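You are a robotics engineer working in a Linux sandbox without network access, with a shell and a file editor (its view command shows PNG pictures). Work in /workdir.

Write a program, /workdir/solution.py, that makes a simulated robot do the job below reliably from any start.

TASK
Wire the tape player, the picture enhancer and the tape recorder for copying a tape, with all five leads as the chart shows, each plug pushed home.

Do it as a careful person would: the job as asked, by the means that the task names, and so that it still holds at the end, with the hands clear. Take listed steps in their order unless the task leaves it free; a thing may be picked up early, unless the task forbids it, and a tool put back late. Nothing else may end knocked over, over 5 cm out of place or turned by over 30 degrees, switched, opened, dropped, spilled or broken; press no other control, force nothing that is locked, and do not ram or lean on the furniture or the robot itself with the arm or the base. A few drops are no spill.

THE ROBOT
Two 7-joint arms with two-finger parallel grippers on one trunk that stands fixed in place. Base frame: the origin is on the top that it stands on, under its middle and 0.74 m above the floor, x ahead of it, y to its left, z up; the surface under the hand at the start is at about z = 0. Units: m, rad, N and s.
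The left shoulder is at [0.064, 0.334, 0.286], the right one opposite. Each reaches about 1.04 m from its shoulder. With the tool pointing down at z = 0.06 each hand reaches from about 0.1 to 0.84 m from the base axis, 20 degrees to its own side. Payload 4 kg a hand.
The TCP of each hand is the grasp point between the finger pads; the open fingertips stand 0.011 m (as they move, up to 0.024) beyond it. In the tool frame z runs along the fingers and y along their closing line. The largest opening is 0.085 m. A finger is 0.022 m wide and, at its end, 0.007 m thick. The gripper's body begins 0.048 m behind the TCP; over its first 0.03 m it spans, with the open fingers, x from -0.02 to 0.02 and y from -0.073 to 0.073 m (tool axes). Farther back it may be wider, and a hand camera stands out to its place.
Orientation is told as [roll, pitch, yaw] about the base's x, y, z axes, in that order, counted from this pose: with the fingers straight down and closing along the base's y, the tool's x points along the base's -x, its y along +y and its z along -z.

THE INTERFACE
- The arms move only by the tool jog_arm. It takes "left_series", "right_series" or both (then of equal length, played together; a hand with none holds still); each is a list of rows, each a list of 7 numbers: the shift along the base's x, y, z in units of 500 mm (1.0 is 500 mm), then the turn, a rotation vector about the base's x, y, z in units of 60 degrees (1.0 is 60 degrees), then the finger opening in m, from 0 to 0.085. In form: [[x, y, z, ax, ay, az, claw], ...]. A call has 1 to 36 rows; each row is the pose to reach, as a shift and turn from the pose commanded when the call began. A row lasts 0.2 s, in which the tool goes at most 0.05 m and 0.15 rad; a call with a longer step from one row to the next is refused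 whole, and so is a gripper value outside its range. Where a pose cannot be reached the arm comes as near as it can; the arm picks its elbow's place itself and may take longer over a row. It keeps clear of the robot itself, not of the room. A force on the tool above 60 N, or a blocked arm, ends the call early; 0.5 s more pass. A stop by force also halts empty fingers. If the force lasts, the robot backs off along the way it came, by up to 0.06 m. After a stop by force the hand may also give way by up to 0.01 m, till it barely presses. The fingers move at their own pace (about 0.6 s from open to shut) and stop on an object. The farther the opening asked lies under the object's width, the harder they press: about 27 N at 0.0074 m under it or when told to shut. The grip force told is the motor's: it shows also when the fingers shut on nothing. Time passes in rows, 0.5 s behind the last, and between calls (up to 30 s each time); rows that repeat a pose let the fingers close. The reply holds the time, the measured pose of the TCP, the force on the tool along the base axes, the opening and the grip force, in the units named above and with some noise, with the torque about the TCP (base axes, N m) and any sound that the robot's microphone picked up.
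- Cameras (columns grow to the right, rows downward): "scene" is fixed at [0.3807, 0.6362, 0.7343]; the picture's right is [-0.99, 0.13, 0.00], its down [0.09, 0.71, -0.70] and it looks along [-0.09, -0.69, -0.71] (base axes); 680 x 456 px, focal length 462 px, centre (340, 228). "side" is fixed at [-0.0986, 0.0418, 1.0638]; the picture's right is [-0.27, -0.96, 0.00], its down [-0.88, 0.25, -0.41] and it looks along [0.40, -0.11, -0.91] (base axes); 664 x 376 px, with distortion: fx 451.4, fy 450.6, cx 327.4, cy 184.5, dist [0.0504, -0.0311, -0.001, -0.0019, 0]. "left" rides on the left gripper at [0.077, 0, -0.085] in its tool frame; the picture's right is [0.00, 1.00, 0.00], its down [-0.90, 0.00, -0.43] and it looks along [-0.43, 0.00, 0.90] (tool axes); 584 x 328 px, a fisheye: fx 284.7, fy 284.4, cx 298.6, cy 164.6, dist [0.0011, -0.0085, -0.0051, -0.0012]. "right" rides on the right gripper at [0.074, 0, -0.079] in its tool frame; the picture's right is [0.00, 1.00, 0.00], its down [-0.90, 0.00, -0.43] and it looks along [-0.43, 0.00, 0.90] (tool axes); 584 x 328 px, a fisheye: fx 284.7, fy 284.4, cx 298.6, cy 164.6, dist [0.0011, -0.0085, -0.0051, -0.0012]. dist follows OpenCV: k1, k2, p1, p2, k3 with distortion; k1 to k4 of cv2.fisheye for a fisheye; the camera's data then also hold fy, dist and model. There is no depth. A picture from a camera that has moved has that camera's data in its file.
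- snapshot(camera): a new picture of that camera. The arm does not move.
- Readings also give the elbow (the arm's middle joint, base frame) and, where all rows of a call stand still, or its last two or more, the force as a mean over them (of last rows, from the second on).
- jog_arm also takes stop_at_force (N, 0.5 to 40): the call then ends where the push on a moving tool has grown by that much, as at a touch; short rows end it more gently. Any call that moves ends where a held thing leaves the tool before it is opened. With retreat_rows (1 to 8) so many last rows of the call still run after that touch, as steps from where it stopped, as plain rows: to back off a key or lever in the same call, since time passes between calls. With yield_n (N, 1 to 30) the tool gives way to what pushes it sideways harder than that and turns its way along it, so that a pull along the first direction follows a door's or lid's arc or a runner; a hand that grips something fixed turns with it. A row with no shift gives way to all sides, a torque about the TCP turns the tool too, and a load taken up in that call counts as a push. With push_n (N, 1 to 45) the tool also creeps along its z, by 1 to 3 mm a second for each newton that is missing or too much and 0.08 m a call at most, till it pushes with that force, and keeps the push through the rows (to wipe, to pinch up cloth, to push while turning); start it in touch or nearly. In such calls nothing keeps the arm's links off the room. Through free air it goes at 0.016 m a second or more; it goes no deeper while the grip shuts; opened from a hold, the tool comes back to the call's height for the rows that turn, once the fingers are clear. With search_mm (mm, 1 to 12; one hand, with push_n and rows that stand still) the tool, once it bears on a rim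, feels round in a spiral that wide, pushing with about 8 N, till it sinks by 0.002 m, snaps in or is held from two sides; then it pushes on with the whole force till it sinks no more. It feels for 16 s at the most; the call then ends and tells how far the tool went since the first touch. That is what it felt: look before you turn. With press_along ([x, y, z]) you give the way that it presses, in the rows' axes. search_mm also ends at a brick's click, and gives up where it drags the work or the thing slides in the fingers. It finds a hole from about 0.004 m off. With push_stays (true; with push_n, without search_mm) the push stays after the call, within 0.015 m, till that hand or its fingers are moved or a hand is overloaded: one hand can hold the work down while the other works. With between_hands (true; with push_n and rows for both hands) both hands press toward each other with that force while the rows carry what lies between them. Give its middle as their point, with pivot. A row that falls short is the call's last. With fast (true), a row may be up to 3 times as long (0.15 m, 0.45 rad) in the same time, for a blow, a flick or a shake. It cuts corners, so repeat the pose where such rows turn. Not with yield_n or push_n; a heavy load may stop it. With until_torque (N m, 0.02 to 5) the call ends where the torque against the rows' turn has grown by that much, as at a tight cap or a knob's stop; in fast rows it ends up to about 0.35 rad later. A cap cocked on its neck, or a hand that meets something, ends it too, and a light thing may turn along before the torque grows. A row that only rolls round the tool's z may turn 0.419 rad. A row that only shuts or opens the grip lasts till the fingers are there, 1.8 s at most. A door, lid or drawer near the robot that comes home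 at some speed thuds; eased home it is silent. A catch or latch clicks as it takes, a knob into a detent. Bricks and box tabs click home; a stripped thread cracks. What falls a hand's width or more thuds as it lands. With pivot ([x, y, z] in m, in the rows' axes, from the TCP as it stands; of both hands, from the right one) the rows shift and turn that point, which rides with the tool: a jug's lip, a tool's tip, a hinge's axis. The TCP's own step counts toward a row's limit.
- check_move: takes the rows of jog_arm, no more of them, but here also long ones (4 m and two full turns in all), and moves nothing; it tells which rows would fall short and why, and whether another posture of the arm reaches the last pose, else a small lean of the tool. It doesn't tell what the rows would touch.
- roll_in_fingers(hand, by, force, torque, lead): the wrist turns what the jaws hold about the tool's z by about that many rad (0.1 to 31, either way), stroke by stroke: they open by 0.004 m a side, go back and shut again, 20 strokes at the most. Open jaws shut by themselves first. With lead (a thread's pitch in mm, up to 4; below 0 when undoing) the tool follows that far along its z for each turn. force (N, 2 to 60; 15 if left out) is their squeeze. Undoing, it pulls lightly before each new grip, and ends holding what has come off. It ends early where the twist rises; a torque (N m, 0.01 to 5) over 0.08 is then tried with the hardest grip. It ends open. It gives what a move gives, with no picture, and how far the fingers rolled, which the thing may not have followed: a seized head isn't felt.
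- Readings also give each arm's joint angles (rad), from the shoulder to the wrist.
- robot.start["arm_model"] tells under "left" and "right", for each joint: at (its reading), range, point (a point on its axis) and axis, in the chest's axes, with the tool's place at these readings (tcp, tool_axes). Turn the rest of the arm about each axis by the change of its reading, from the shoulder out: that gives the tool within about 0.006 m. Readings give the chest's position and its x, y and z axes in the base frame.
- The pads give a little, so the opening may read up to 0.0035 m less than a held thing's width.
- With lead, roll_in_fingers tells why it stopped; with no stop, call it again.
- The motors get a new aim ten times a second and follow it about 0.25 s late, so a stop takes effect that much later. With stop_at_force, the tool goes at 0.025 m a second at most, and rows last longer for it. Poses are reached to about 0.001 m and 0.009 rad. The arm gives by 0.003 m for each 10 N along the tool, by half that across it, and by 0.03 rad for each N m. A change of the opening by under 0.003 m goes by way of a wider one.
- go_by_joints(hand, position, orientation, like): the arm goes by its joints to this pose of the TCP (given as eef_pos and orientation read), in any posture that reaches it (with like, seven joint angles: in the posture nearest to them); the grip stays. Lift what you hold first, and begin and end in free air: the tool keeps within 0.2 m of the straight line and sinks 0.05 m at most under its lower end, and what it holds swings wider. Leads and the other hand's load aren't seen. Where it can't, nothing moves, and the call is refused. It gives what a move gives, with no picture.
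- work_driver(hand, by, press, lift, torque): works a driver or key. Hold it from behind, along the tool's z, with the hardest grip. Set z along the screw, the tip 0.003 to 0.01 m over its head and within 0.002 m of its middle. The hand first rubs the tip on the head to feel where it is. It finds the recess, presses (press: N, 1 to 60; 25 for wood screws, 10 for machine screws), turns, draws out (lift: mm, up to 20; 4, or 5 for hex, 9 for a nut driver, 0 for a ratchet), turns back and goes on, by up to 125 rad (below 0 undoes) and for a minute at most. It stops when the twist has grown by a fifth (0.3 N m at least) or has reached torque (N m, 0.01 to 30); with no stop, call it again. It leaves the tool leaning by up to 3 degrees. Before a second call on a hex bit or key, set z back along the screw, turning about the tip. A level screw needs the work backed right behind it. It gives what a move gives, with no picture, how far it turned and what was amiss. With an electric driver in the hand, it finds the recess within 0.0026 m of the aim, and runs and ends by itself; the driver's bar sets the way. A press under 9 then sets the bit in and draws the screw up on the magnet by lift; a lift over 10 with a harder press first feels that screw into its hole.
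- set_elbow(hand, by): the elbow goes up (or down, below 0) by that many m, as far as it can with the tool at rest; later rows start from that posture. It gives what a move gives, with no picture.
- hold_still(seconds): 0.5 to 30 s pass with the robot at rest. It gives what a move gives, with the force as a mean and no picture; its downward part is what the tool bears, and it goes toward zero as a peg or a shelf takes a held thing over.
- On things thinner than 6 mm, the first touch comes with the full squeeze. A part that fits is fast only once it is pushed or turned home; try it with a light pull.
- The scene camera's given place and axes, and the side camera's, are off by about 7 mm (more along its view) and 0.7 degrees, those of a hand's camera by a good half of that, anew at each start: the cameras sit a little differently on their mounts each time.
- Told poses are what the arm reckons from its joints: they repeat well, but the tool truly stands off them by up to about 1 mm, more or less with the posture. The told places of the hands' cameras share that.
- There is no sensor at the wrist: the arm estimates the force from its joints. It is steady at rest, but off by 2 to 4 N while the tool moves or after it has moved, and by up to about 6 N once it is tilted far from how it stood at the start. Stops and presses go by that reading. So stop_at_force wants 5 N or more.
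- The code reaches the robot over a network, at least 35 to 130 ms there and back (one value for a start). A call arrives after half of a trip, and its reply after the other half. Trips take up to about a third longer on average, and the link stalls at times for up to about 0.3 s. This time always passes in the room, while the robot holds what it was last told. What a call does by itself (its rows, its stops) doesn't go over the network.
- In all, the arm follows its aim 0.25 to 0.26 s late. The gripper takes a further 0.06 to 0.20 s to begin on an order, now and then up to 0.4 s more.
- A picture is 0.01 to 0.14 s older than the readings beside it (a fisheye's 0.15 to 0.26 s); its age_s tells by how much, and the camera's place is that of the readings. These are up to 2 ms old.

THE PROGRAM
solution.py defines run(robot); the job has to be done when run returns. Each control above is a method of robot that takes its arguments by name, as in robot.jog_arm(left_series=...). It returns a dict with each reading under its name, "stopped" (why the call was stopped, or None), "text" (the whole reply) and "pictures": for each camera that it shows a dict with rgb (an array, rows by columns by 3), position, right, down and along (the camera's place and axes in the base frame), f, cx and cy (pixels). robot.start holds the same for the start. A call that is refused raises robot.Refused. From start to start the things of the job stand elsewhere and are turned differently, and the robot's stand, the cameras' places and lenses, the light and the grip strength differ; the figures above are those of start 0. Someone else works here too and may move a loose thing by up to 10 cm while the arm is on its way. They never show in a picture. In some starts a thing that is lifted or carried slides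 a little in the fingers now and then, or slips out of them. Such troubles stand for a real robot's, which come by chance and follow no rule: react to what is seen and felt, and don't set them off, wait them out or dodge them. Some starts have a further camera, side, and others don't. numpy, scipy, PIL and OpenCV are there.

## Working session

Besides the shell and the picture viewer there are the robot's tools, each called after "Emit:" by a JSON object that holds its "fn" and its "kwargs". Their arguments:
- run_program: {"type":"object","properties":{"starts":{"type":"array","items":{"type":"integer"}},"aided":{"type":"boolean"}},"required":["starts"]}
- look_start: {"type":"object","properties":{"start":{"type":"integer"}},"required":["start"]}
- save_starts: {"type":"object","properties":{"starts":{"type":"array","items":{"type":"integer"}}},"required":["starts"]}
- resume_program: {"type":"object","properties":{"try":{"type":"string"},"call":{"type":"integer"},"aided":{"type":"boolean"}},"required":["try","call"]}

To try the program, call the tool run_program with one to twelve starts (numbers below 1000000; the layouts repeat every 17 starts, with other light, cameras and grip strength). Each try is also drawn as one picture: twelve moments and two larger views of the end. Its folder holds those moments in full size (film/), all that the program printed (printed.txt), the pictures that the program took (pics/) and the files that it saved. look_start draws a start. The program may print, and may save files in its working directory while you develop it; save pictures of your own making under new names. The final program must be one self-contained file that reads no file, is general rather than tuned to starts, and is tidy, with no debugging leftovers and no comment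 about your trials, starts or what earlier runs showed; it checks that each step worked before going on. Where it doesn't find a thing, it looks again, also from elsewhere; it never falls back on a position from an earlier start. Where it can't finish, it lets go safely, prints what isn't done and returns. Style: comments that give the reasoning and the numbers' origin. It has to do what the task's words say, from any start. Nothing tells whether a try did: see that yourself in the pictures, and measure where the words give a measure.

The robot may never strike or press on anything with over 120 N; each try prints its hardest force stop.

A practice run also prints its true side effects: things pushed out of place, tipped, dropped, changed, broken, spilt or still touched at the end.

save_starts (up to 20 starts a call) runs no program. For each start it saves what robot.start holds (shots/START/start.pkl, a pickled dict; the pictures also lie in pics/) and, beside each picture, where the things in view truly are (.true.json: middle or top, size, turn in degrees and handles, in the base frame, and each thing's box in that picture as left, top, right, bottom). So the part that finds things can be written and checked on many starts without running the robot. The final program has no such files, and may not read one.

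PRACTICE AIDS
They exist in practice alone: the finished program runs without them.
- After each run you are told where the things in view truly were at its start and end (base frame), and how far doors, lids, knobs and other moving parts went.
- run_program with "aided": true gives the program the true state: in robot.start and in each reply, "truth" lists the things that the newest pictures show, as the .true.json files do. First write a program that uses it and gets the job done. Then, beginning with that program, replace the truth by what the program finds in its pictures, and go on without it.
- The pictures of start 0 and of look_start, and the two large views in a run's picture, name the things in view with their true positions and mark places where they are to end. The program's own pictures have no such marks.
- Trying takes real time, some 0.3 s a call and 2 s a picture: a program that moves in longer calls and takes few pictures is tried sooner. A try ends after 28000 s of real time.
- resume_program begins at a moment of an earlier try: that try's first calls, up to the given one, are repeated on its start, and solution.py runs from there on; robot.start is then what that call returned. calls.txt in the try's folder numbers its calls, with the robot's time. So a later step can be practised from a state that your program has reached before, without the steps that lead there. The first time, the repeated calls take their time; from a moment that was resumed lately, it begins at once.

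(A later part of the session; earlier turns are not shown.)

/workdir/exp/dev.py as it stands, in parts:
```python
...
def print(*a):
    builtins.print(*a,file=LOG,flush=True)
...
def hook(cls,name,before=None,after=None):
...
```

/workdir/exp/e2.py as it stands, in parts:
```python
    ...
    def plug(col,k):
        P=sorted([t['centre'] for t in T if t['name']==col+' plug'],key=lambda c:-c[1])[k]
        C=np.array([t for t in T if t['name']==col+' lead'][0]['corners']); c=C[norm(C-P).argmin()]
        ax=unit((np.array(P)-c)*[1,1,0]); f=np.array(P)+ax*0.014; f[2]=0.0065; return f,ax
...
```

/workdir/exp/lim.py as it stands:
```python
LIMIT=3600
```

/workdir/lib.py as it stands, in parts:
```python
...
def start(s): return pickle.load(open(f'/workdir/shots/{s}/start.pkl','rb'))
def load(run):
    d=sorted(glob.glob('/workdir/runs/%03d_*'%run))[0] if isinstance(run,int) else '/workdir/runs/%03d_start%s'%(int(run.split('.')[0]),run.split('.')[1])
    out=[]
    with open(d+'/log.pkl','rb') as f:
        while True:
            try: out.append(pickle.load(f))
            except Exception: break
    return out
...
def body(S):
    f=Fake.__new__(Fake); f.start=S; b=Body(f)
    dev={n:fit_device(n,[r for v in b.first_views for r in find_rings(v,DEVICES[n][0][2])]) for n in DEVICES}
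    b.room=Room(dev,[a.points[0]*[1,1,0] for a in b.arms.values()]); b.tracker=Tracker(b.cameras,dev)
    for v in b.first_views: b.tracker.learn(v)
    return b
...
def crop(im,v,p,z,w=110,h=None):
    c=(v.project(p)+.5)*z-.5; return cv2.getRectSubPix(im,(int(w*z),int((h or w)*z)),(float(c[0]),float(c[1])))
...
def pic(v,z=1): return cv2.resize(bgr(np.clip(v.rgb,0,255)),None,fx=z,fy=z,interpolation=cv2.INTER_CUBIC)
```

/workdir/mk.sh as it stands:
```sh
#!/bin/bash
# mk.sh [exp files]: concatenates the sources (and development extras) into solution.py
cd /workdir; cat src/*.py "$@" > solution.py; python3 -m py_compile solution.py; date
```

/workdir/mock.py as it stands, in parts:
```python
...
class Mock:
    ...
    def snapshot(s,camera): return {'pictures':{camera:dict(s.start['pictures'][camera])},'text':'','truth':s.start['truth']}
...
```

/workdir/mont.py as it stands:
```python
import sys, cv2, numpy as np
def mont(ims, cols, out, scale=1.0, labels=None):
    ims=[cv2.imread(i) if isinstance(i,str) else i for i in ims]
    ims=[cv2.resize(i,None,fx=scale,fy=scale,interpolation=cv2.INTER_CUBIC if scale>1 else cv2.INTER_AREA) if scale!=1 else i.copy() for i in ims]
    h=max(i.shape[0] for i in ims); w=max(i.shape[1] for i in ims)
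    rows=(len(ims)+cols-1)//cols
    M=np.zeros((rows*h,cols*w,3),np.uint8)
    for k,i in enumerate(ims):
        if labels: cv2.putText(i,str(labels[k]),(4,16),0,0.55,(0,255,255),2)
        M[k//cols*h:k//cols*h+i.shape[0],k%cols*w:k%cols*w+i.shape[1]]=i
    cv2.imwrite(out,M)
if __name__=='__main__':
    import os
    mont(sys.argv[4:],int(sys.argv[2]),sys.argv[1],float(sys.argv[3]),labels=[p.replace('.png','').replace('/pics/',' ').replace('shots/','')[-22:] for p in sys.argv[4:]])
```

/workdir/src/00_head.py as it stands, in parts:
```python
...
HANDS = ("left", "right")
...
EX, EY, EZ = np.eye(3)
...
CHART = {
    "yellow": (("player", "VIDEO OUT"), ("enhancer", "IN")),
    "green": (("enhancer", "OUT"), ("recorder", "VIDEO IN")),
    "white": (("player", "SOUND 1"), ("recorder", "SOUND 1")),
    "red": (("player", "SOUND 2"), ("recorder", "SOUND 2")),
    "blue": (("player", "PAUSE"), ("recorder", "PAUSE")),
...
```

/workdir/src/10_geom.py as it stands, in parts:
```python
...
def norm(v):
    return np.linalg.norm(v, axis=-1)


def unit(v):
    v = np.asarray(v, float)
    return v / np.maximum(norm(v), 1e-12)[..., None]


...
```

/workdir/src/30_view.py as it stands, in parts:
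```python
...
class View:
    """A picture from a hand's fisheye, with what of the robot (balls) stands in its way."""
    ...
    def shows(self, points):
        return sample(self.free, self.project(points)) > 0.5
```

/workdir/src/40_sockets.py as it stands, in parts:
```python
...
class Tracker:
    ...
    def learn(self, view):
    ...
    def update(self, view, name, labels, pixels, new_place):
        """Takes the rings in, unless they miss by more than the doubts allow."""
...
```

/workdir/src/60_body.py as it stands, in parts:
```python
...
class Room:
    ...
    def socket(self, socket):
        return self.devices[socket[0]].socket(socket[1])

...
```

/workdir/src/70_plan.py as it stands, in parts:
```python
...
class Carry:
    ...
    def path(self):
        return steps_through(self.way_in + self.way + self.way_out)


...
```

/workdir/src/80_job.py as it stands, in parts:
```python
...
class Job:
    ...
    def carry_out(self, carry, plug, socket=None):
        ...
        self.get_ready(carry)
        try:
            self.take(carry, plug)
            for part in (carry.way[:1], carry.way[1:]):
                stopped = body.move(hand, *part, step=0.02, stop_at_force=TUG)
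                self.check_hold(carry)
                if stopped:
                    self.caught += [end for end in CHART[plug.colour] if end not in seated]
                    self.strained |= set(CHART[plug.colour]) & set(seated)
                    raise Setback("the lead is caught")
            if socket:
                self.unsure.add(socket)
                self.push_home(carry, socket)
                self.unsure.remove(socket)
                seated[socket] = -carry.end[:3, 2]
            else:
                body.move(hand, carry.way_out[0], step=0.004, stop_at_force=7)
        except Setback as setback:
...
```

```bash
cd /workdir && cat lib.py | head -60; grep -n "class View" -A48 src/*.py | cut -d- -f3- | head -90; cat runs/052_start542/pics/538_right.json; cat ev.py | head -30; cat sm.py | head -30
```

```text
import glob,pickle,time,sys,json
for f in sorted(glob.glob('/workdir/src/*.py')): exec(compile(open(f).read(),f,'exec'))
np.set_printoptions(precision=4,suppress=True,linewidth=170)
from mont import mont
def start(s): return pickle.load(open(f'/workdir/shots/{s}/start.pkl','rb'))
def load(run):
    d=sorted(glob.glob('/workdir/runs/%03d_*'%run))[0] if isinstance(run,int) else '/workdir/runs/%03d_start%s'%(int(run.split('.')[0]),run.split('.')[1])
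    out=[]
    with open(d+'/log.pkl','rb') as f:
        while True:
            try: out.append(pickle.load(f))
            except Exception: break
    return out
def snaps(run): return {n:(kw['camera'],r['pictures'][kw['camera']],r) for name,n,kw,r in load(run) if name=='snapshot'}
def bgr(p): return np.ascontiguousarray((p['rgb'] if isinstance(p,dict) else p)[...,::-1]).astype(np.uint8)
def truth(n):
    T={}
    for f in glob.glob(f'/workdir/shots/{n}/pics/*.true.json'):
        for t in json.load(open(f))['things']: T[(t['name'],tuple(t['centre']))]=t
    return list(T.values())
class Fake:
    def __init__(s,n): s.start=start(n)
def body(S):
    f=Fake.__new__(Fake); f.start=S; b=Body(f)
    dev={n:fit_device(n,[r for v in b.first_views for r in find_rings(v,DEVICES[n][0][2])]) for n in DEVICES}
    b.room=Room(dev,[a.points[0]*[1,1,0] for a in b.arms.values()]); b.tracker=Tracker(b.cameras,dev)
    for v in b.first_views: b.tracker.learn(v)
    return b
def replay(run,b=None,upto=10**9):
    """yields (n, body, view, reply) for each hand picture of a run, and (n, body, kind, data) for notes"""
    L=load(run); b=b or body(L[0][3])
    for name,n,kw,r in L[1:]:
        if n>upto: break
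        if name=='snapshot':
            h=kw['camera']
            if h in HANDS:
                b.room.seated=dict(r.get('seated',{}))
                v=View(r['pictures'][h],b.cameras[h],b.in_view(h)); v.n=n; v.truth=r.get('truth',[]); v.tag=r.get('tag'); b.tracker.learn(v); yield n,b,v,r
        elif name=='note': yield n,b,kw,r
        elif name!='check_move': b.reading=r
def crop(im,v,p,z,w=110,h=None):
    c=(v.project(p)+.5)*z-.5; return cv2.getRectSubPix(im,(int(w*z),int((h or w)*z)),(float(c[0]),float(c[1])))
def draw(im,v,p,col=(255,255,0),z=1):
    s=unit(np.cross(p.axis,p.centre-v.eye)); prof=[(-0.01,0),(0,0),(0,.0065),(.026,.0065),(.026,.0046),(.038,.0032)]
    P=[p.point(a)+s*r for a,r in prof]+[p.point(a)-s*r for a,r in prof[::-1]]
    cv2.polylines(im,[(((v.project(np.array(P))+.5)*z-.5)*16).astype(np.int32)],True,col,1,cv2.LINE_AA,4)
def pic(v,z=1): return cv2.resize(bgr(np.clip(v.rgb,0,255)),None,fx=z,fy=z,interpolation=cv2.INTER_CUBIC)
src/30_view.py:41:class View:
    """A picture from a hand's fisheye, with what of the robot (balls) stands in its way."""

    def __init__(self, picture, camera, balls):
        self.camera = camera
        self.white = np.median(camera.whites, 0)
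        self.rgb = (picture["rgb"] / self.white).astype(np.float32)
        self.maps = likeness(cv2.GaussianBlur(self.rgb, (0, 0), 0.6))
        axes = np.c_[picture["right"], picture["down"], picture["along"]]
        self.told = pose(picture["position"], turn(rotvec(axes)))
        self.focal = np.array([picture["f"], picture["fy"]])
        self.centre = np.array([picture["cx"], picture["cy"]])
        self.dist = picture["dist"]
        # Beyond about 1 rad from its axis the lens shows black.
        self.free = np.zeros(self.rgb.shape[:2], np.float32)
        cv2.circle(self.free, self.centre.astype(int).tolist(), int(self.focal[0]), 1, -1)
        self.free[:3] = self.free[-3:] = 0
        for ball in balls:
            offset = inward(self.frame, ball[:3])
            if norm(offset) > 1.2 * ball[3] and offset[2] > 0.25 * norm(offset):
                size = 1.1 * self.focal[0] * np.arcsin(ball[3] / norm(offset))
                cv2.circle(self.free, self.project(ball[:3]).astype(int).tolist(), int(size), 0, -1)

    @property
    def frame(self):
        return self.told @ self.camera.correction

    @property
    def eye(self):
        return self.frame[:3, 3]

    def project(self, points):
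        x, y, z = np.moveaxis(inward(self.frame, points), -1, 0)
        radius = np.sqrt(x * x + y * y) + 1e-12
        angle = np.minimum(np.arctan2(radius, z), 1.4)
        scale = angle * np.polyval([*self.dist[::-1], 1], angle ** 2) / radius
        return np.stack([x * scale, y * scale], -1) * self.focal + self.centre

    def colour_at(self, points):
        return sample(self.rgb, self.project(points))

    def like(self, colour, points):
        return sample(self.maps[colour], self.project(points))

    def shows(self, points):
        return sample(self.free, self.project(points)) > 0.5
{"position": [0.2982, -0.2808, 0.3578], "right": [0.0075, 1.0, 0.0041], "down": [0.8981, -0.0085, 0.4397], "along": [0.4397, 0.0004, -0.8981], "f": 284.7, "cx": 298.6, "cy": 164.6, "fy": 284.4, "dist": [0.0011, -0.0085, -0.0051, -0.0012], "model": "fisheye", "age_s": 0.177}import sys,re,glob
# ev.py run pattern before [starts]: the lines before each match
run,pat,nb=int(sys.argv[1]),sys.argv[2],int(sys.argv[3])
def short(l):
    l=re.sub(r' +',' ',l.strip()); l=re.sub(r'(\d\.\d\d\d)\d+(?=[,\] ])',r'\1',l); l=re.sub(r'(#\d+) [\d.]+ ',r'\1 ',l); l=l.replace('the held thing left the tool','LEFT').replace(' jog ',' ').replace(', ',' ')
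    return re.sub(r'stopped in row (\d+) \(\w+ hand\): ',r'r\1 ',l)[:135]
for d in sorted(glob.glob('runs/%03d_*'%run),key=lambda d:int(d.split('start')[1])):
    s=d.split('start')[1]
    if len(sys.argv)>4 and s not in sys.argv[4:]: continue
    L=open(d+'/log.txt').read().split('\n')
    for i,l in enumerate(L):
        if re.search(pat,l):
            eq=[x for x in L[:i] if x.startswith('==')][-1].split(); pl=([x for x in L[:i] if x.startswith((' SEAT',' SHIFT',' PRESS'))] or [''])[-1]
            print('--',s,eq[3],eq[-1],re.sub(r' to \[.*','',pl),'|',short(l)[:60])
            for x in L[i-nb:i]: print('    ',short(x))
import sys,re,glob
# sm.py run start[:upto] ...: one line for each try that wasn't a plain first-go seating
for a in sys.argv[2:] or sorted((d.split('start')[1] for d in glob.glob('runs/%03d_*'%int(sys.argv[1]))),key=int):
    s,_,up=a.partition(':'); T=open('runs/%03d_start%s/log.txt'%(int(sys.argv[1]),s)).read(); print('START',s)
    def mv(blk): return ['%s %s %s'%(m[1],m[2][:3],'no' if m[4]=='False' else '(%d %d %d)'%tuple((float(y)-float(x))*k for x,y,k in zip(m[3].split(),m[5].split(),(1000,1000,57.3)))) for m in re.finditer(r' (HEAVE|SHOVE) #\d+ (\w+) \[(.*?)\].*?  now (\w+) \[(.*?)\]',blk,re.S)]+['DRAGGED']*blk.count(' DRAGGED')
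    b0=T.split('\n== ')[0]
    if ' UNPIN' in b0: print('  unpin',b0.count(' UNPIN'),*mv(b0),*re.findall(r'^Setback: (.*)',b0,re.M))
    for blk in T.split('\n== ')[1:]:
        h=blk.split('\n')[0]; n=int(h.split()[0][1:])
        if up and n>int(up): break
        o=['#%d'%n,h.split()[2],re.search(r"\('(\w)",h)[1]+h.split()[-1]]
        m=re.search(r'PLUG #\d+ \[(.*?)\] head (\S+) tilt (\S+) match (\S+)',blk)
        if m: o.append('(%s) h%s t%s'%(' '.join('%.0f'%(float(x)*1000) for x in m[1].split()),m[2],m[3]))
        g=blk.count('  guess')
        if g>2: o.append('g%d'%g)
        for m in re.finditer(r'(SEAT|SHIFT|FREE) (\w)\w* roll (\S+) lean (\S+) skew (\S+) rev (\S+) st 0.(\S+) side (\S+) to \[(.*?)\] cost (\S+)',blk):
            o.append('%s %s r%s l%s k%s'%m.groups()[:5]+(' st%d>(%s)'%(int(m[7]),' '.join('%.0f'%(float(x)*1000) for x in m[9].split())) if m[1]!='SEAT' else '')+' s%s c%.1f'%(m[8],float(m[10])))
        sb=re.findall(r'^Setback: (.*)',blk,re.M); o+=['!'+re.sub(r'the |, do not.*','',x)[:28] for x in sb]
        if re.search('heard:.*pop',blk): o.append('POP')
        if ' PRESS' in blk: o.append('PRESS%d'%blk.count(' PRESS'))
        if ' FOLLOW' in blk: o.append('FOLLOW')
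        o+=mv(blk)
        if sb or mv(blk) or 'SHIFT' in blk or 'FREE' in blk or 'POP' in o or 'FOLLOW' in o or g>2: print(' ',*o)
```

```bash
cd /workdir && cat > t36.py <<'E'
from lib import *
import os,types
d=sys.argv[1]; sock=(sys.argv[2],sys.argv[3])
calls=[l.split() for l in open(d+'/calls.txt')]
sn=[int(c[0]) for c in calls if c[3]=='snapshot']
def ld(p):
    j=json.load(open(p[:-4]+'.json')); j['rgb']=cv2.imread(p)[...,::-1]; return j
S=start(0); S['pictures']={h:ld(d+'/pics/000_%s.png'%h) for h in HANDS}
b=body(S); print({n:x.place for n,x in b.room.devices.items()})
P=[p for p in sorted(glob.glob(d+'/pics/*.png')) if not os.path.basename(p).startswith('000')]
ims=[];lab=[]
for n,p in zip(sn,P):
    h='left' if 'left' in p else 'right'
    v=View(ld(p),b.cameras[h],[]); b.tracker.learn(v)
    q=b.room.socket(sock)+0.015*EZ
    if v.shows(q) and norm(v.eye-q)<0.42 and unit(v.eye-q)[2]<0.93:
        z=norm(v.eye-q)*10; ims.append(cv2.resize(crop(pic(v,z),v,q,z,200/z),(200,200))); lab.append(str(n))
print(len(ims)); mont(ims[:48],8,'tmp/a.png',1,labels=lab[:48])
E
python3 t36.py runs/052_start542 player "VIDEO OUT"
```

```text
{'player': array([0.4403, 0.1773, 0.0048]), 'recorder': array([ 0.4416, -0.284 , -0.0239]), 'enhancer': array([ 0.4328, -0.0541,  0.2085])}
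29
```

View /workdir/tmp/a.png

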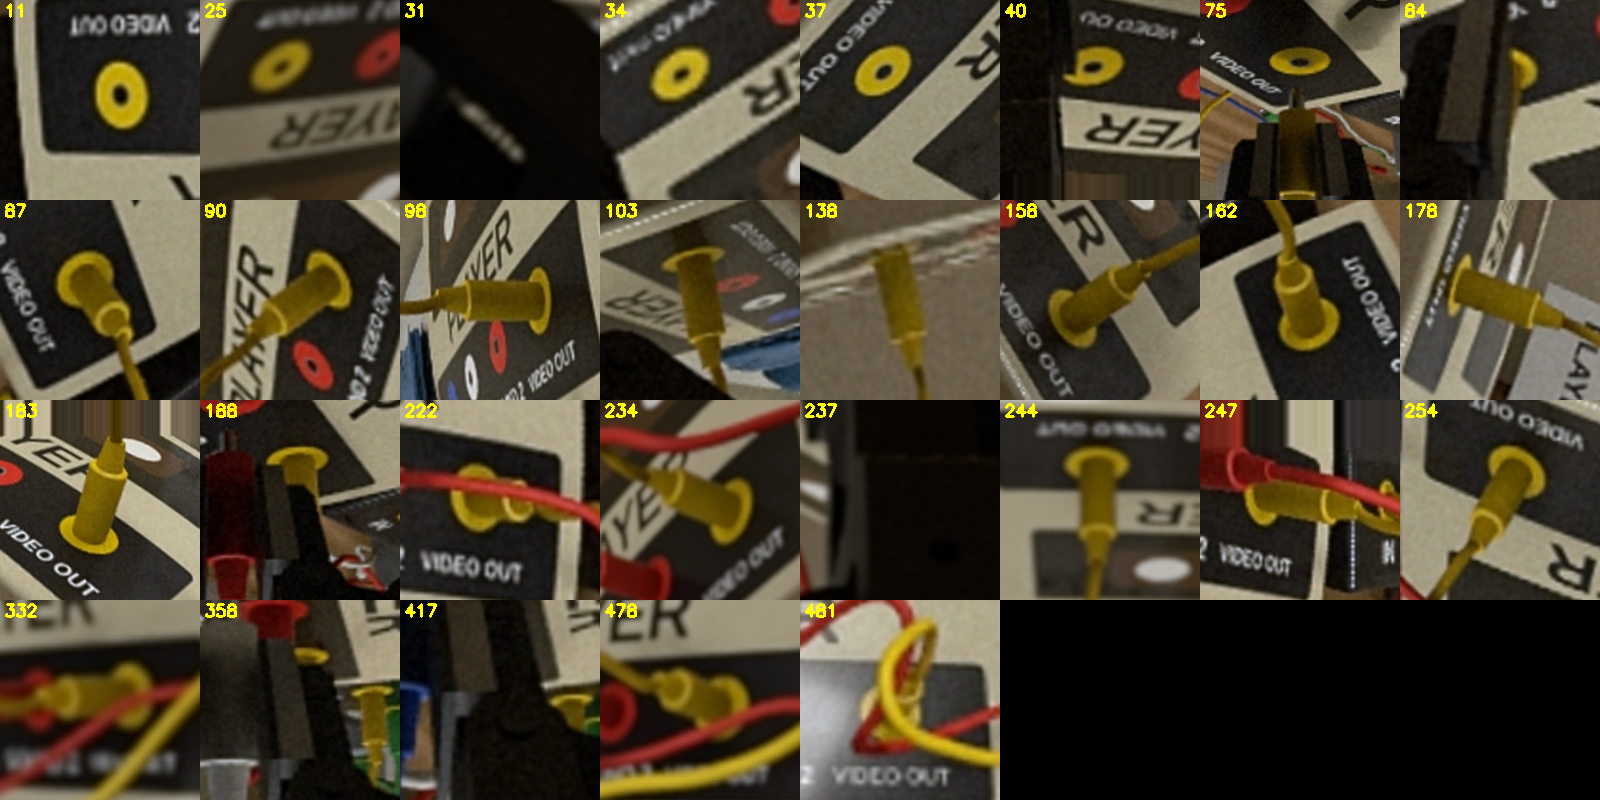

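```bash
cd /workdir && cat > solution.py <<'E'
def run(robot):
    r = robot.snapshot(camera="scene")
    for t in r.get("truth", []):
        if "plug" in t["name"]:
            print(t["name"], t["centre"], t.get("tilt"))
E
sed -n '355,487p' runs/052_start542/calls.txt | grep -v -E "jog_arm" | awk '{printf "%s:%s:%s ", $1,$2,substr($4,1,4)}'
```

```text
358:794.6:snap 373:825.2:go_b 374:827.0:go_b 375:828.8:go_b 376:831.4:go_b 380:838.6:snap 384:847.8:snap 389:865.0:snap 394:878.3:snap 404:898.5:snap 407:902.0:snap 410:913.6:go_b 412:915.2:snap 417:937.1:snap 426:954.0:snap 429:965.5:go_b 431:966.3:snap 433:975.0:go_b 434:977.1:go_b 435:978.6:go_b 436:982.0:go_b 438:984.6:snap 443:1004.0:snap 452:1024.6:snap 455:1028.7:snap 457:1033.4:go_b 459:1034.2:snap 460:1038.8:go_b 461:1044.2:go_b 463:1046.6:snap 468:1065.4:snap 476:1085.2:go_b 478:1086.0:snap 481:1090.6:snap 482:1101.9:go_b 484:1102.7:snap 486:1109.6:go_b 
```

Emit:
{"fn": "resume_program", "kwargs": {"try": "052_start542", "call": 280, "aided": true}}

```text
start 542: the program ran to its end; ended at 606 s after 1 calls; force stops 0; side effects: none; picture: runs/053_start542/film.png
truly, at the start (base frame, m): yellow lead middle [0.33, 0.181, 0.002]; yellow plug middle [0.327, 0.353, 0.007], turned 5.0 degrees; yellow plug middle [0.334, 0.009, 0.007], turned 6.0 degrees; green lead middle [0.26, -0.286, 0.002]; green plug middle [0.241, -0.117, 0.007], turned 8.0 degrees; green plug middle [0.277, -0.455, 0.007], turned 4.0 degrees; white lead middle [0.276, -0.061, 0.003]; white plug middle [0.282, 0.268, 0.006], turned 171.0 degrees; white plug middle [0.285, -0.391, 0.006], turned 3.0 degrees; red lead middle [0.263, -0.152, 0.003]; red plug middle [0.293, 0.176, 0.006], turned -2.0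 degrees; red plug middle [0.237, -0.473, 0.006], turned -167.0 degrees; blue lead middle [0.216, -0.016, 0.002]; blue plug middle [0.238, 0.387, 0.007], turned 5.0 degrees; blue plug middle [0.194, -0.42, 0.006], turned -2.0 degrees; tape recorder middle [0.441, -0.286, 0.038], turned -91.0 degrees
truly, at the end (base frame, m): yellow lead middle [0.38, 0.024, 0.167]; yellow plug middle [0.387, 0.1, 0.089], turned -116.0 degrees; yellow plug middle [0.408, -0.031, 0.074], turned 86.0 degrees; green lead middle [0.391, -0.177, 0.1]; green plug middle [0.421, -0.09, 0.074], turned -108.0 degrees; green plug middle [0.39, -0.21, 0.089], turned 175.0 degrees; white lead middle [0.356, -0.169, 0.075]; white plug middle [0.389, -0.26, 0.089], turned 118.0 degrees; white plug middle [0.266, -0.35, 0.007], turned 155.0 degrees; red lead middle [0.351, -0.111, 0.088]; red plug middle [0.388, 0.15, 0.089], turned -42.0 degrees; red plug middle [0.258, -0.402, 0.008], turned 150.0 degrees; blue lead middle [0.216, -0.016, 0.002]; blue plug middle [0.238, 0.387, 0.007], turned 6.0 degrees; blue plug middle [0.193, -0.42, 0.007], turned 1.0 degrees; tape recorder middle [0.441, -0.286, 0.038], turned -91.0 degrees
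yellow plug [0.387, 0.1, 0.089] 0
yellow plug [0.408, -0.031, 0.074] 2
green plug [0.421, -0.09, 0.074] 1
green plug [0.39, -0.21, 0.089] 0
white plug [0.389, -0.26, 0.089] 0
white plug [0.266, -0.35, 0.007] 90
red plug [0.388, 0.15, 0.089] 1
red plug [0.258, -0.402, 0.008] 83
blue plug [0.238, 0.387, 0.007] 90
blue plug [0.193, -0.42, 0.007] 90
```

Emit:
{"fn": "resume_program", "kwargs": {"try": "052_start542", "call": 304, "aided": true}}

```text
start 542: the program ran to its end; ended at 689 s after 1 calls; force stops 0; side effects: none; picture: runs/054_start542/film.png
truly, at the start (base frame, m): yellow lead middle [0.33, 0.181, 0.002]; yellow plug middle [0.327, 0.353, 0.007], turned 5.0 degrees; yellow plug middle [0.334, 0.009, 0.007], turned 6.0 degrees; green lead middle [0.26, -0.286, 0.002]; green plug middle [0.241, -0.117, 0.007], turned 8.0 degrees; green plug middle [0.277, -0.455, 0.007], turned 4.0 degrees; white lead middle [0.276, -0.061, 0.003]; white plug middle [0.282, 0.268, 0.006], turned 171.0 degrees; white plug middle [0.285, -0.391, 0.006], turned 3.0 degrees; red lead middle [0.263, -0.152, 0.003]; red plug middle [0.293, 0.176, 0.006], turned -2.0 degrees; red plug middle [0.237, -0.473, 0.006], turned -167.0 degrees; blue lead middle [0.216, -0.016, 0.002]; blue plug middle [0.238, 0.387, 0.007], turned 5.0 degrees; blue plug middle [0.194, -0.42, 0.006], turned -2.0 degrees; tape recorder middle [0.441, -0.286, 0.038], turned -91.0 degrees
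truly, at the end (base frame, m): yellow lead middle [0.377, 0.054, 0.157]; yellow plug middle [0.388, 0.101, 0.091], turned -115.0 degrees; yellow plug middle [0.409, -0.03, 0.075], turned 88.0 degrees; green lead middle [0.388, -0.172, 0.099]; green plug middle [0.421, -0.089, 0.074], turned -108.0 degrees; green plug middle [0.39, -0.21, 0.089], turned 175.0 degrees; white lead middle [0.323, -0.172, 0.055]; white plug middle [0.389, -0.259, 0.089], turned 119.0 degrees; white plug middle [0.265, -0.352, 0.006], turned 50.0 degrees; red lead middle [0.364, -0.053, 0.09]; red plug middle [0.388, 0.15, 0.089], turned -42.0 degrees; red plug middle [0.288, -0.339, 0.011], turned 96.0 degrees; blue lead middle [0.216, -0.016, 0.002]; blue plug middle [0.238, 0.387, 0.007], turned 6.0 degrees; blue plug middle [0.193, -0.42, 0.007], turned 1.0 degrees; tape recorder middle [0.441, -0.286, 0.038], turned -91.0 degrees
yellow plug [0.388, 0.101, 0.091] 4
yellow plug [0.409, -0.03, 0.075] 3
green plug [0.421, -0.089, 0.074] 1
green plug [0.39, -0.21, 0.089] 0
white plug [0.389, -0.259, 0.089] 0
white plug [0.265, -0.352, 0.006] 90
red plug [0.388, 0.15, 0.089] 1
red plug [0.288, -0.339, 0.011] 70
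blue plug [0.238, 0.387, 0.007] 90
blue plug [0.193, -0.42, 0.007] 90
```

```bash
cd /workdir && cp old/solution_052.py solution.py; for d in runs/037_*; do echo $d $(grep -c ' PRESS' $d/log.txt); awk '/ PRESS/{p=1} /^==/{p=0} p' $d/log.txt | grep -E "Setback|TOUCH|pop|stopped" | cut -c1-170; done; grep -n "def pressing" -A32 src/*.py | cut -d- -f3-; grep -n "def move" -A50 src/*.py | cut -d- -f3-
```

```text
runs/037_start16 4
runs/037_start30 4
    #414 917.4 press jog left [0.4277, 0.1392, 0.1098] F [-2.44, 4.85, 11.24] gap 0.0127 stopped in row 4 (left hand): the held thing left the tool; the commanded pose is
    #434 964.5 press jog left [0.4398, -0.1881, 0.1107] F [-5.2, 2.4, 1.1] gap 0.0237 TOUCH r8
runs/037_start53 0
runs/037_start54 0
runs/037_start55 4
    #413 987.3 press jog left [0.4476, -0.1678, 0.1106] F [-1.9, -0.3, 3.3] gap 0.0241 TOUCH r8
Setback: the fingers, 2.4 mm apart, do not hold the lead as they should.
runs/037_start60 4
runs/037_start61 4
runs/037_start62 4
runs/037_start63 4
runs/037_start64 4
runs/037_start65 4
runs/037_start66 0
src/70_plan.py:175:    def pressing(self, socket):
        """The best way to a hold on a plug that stands in the socket, or None."""
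        carries = []
        for lean in np.radians((55, 35)):
            held = hold(lean, BARREL_RADIUS + 0.002)
            for side, (end, cost) in enumerate(zip(*self.ends(socket, held))):
                frame = shifted(end, 0.005 * EZ)   # a plug that is not home stands that high
                grasp = Grasp(frame, held, GRIP_STATION, READY_GAP, (lean, side), 0)
                carries.append(Carry(grasp, end, cost, way=[]))
        return self.best(carries)

    # To a better place

    def shifting(self, socket):
        """The best carry to a place from which the plug can be seated, or None. For this the
        hand may lean any way, and take the cable where the plug is hemmed in."""
        grasps = self.grasps(self.plug_stations(0.013, 0.007, GRIP_STATION) + self.cable_stations(),
                             ANY_LEANS, (0, -25, 25, -38, 38), (False, True))[:80]

        def with_way(carry, arm):
            """A plug that hangs from the fingers lands first, and its cable is laid behind it."""
            hang = carry.grasp.station - BARREL_LENGTH / 2
            landing = (PLUG_LENGTH + hang) * EZ + 0.5 * hang * carry.end[:3, 0]
            return self.lift(carry, arm, landing, 0.02 * EZ)

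        for centre, axis, pull in self.resting_places(socket) if grasps else []:
            laid = Plug(self.plug.colour, centre, axis)
            # Let go, a plug swings round by up to 20 degrees toward where its cable pulls.
            sprung = replace(laid, axis=unit(axis + 0.4 * unit(pull)))
            if all(Planner(self.body, plug, plug.tail, self.ground).seating(socket, limit)
                   for plug, limit in ((laid, 2.0), (sprung, 2.6))):
                ends = [aligned(laid.point(g.station) + g.rest_height * EZ, axis, EZ)
                        for g in grasps]
src/60_body.py:257:    def move(self, hand, *poses, step=0.045, **options):
        """Goes through the poses on straight lines; ends at rest, ready for a picture."""
        path = steps_through([self.tool(hand), *poses], step)
        q = self.joints(hand)[None]
        # Plans keep the safe distances; the real arm may use up a part of them.
        if self.rehearse(hand, q, [path])[0] < min(self.spare(hand, q)[0] - 0.003, -0.012):
            raise Refusal("the arm has no room for that move")
        stopped = self.jog(hand, path + path[-1:], **options)
        if not options and (stopped or np.abs(self.tool(hand) - path[-1]).max() > 0.03):
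            raise Setback(f"the {hand} arm did not get there ({stopped})")
        return stopped

    def feel(self, hand, *poses):
        """The same slowly, ready to stop at a touch."""
        self.move(hand, *poses, step=0.004, stop_at_force=9)
        if norm((self.tool(hand) - poses[-1])[:3, 3]) > 0.0035:
            raise Setback("the fingers came down on something")

    def lower(self, hand, high, low):
        """Comes down from one pose to the other, feeling its way from where the work is near."""
        way = [high] + steps_through([high, low], 0.005)
        near = self.clearance(way, hand_balls(self.opening[hand]))[0] < 0.014
        self.move(hand, high, way[near.argmax()] if near.any() else low, step=0.025)
        if near.any():
            self.feel(hand, low)

    def rise(self, hand):
        """Lifts a hand that is under a safe height up to it, or as far as the arm has room."""
        here = self.tool(hand)
        if self.headroom(here) < -0.005:
            for goal in blend(here, self.aloft(here), (1, 0.6, 0.3)):
                with contextlib.suppress(Refusal):
                    self.move(hand, goal, step=0.02)
                    return

    def squeeze(self, shifts, spins):
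        """Both hands press on what is between them while they go through these rows."""
        series = {hand + "_series": [row(shift, spin * EZ, 0.0)
                                     for shift, spin in zip(shifts[hand], spins)] for hand in HANDS}
        self.reading = self.call("jog_arm", **series, between_hands=True, push_n=SQUEEZE)

    def heave(self, motion):
        """Raises what is between the hands, takes it through the motion and sets it down;
        briskly, since it creeps down between the pads by 3 mm a second."""
        self.squeeze(dict.fromkeys(HANDS, np.zeros((6, 3))), np.zeros(6))
        rows = np.arange(1, 18)
        up, on = ramp(rows, 0, 3) - ramp(rows, 12, 17), ramp(rows, 3, 11)
        shifts = {}
        for hand in HANDS:
            # An arm gives by 0.7 mm for each newton: for the 7 N that slide the back feet, and
            # from what it bears now to its 10 N share. Both have to rise alike, or one slips.
```

```bash
cd /workdir && python3 - <<'E'
p='src/80_job.py'; s=open(p).read()
a="self.strained |= set(CHART[plug.colour]) & set(seated)\n"
assert s.count(a)==1
s=s.replace(a,"self.strained |= set(seated)   # it may have caught on any other lead\n")
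open(p,'w').write(s)
E
cat > exp/press2.py <<'E'
def force(j,r,c,s):
    if len(j.room.seated) in (5,6,8) and len(j.room.seated) not in j.__dict__.setdefault('forced',set()):
        j.forced.add(len(j.room.seated)); j.strained.update([*j.room.seated,s])
hook(Job,'push_home',None,force)
E
echo LIMIT=4300 > exp/lim.py
./mk.sh exp/dev.py exp/lim.py exp/press2.py
```

```text
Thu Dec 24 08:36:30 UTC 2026
```

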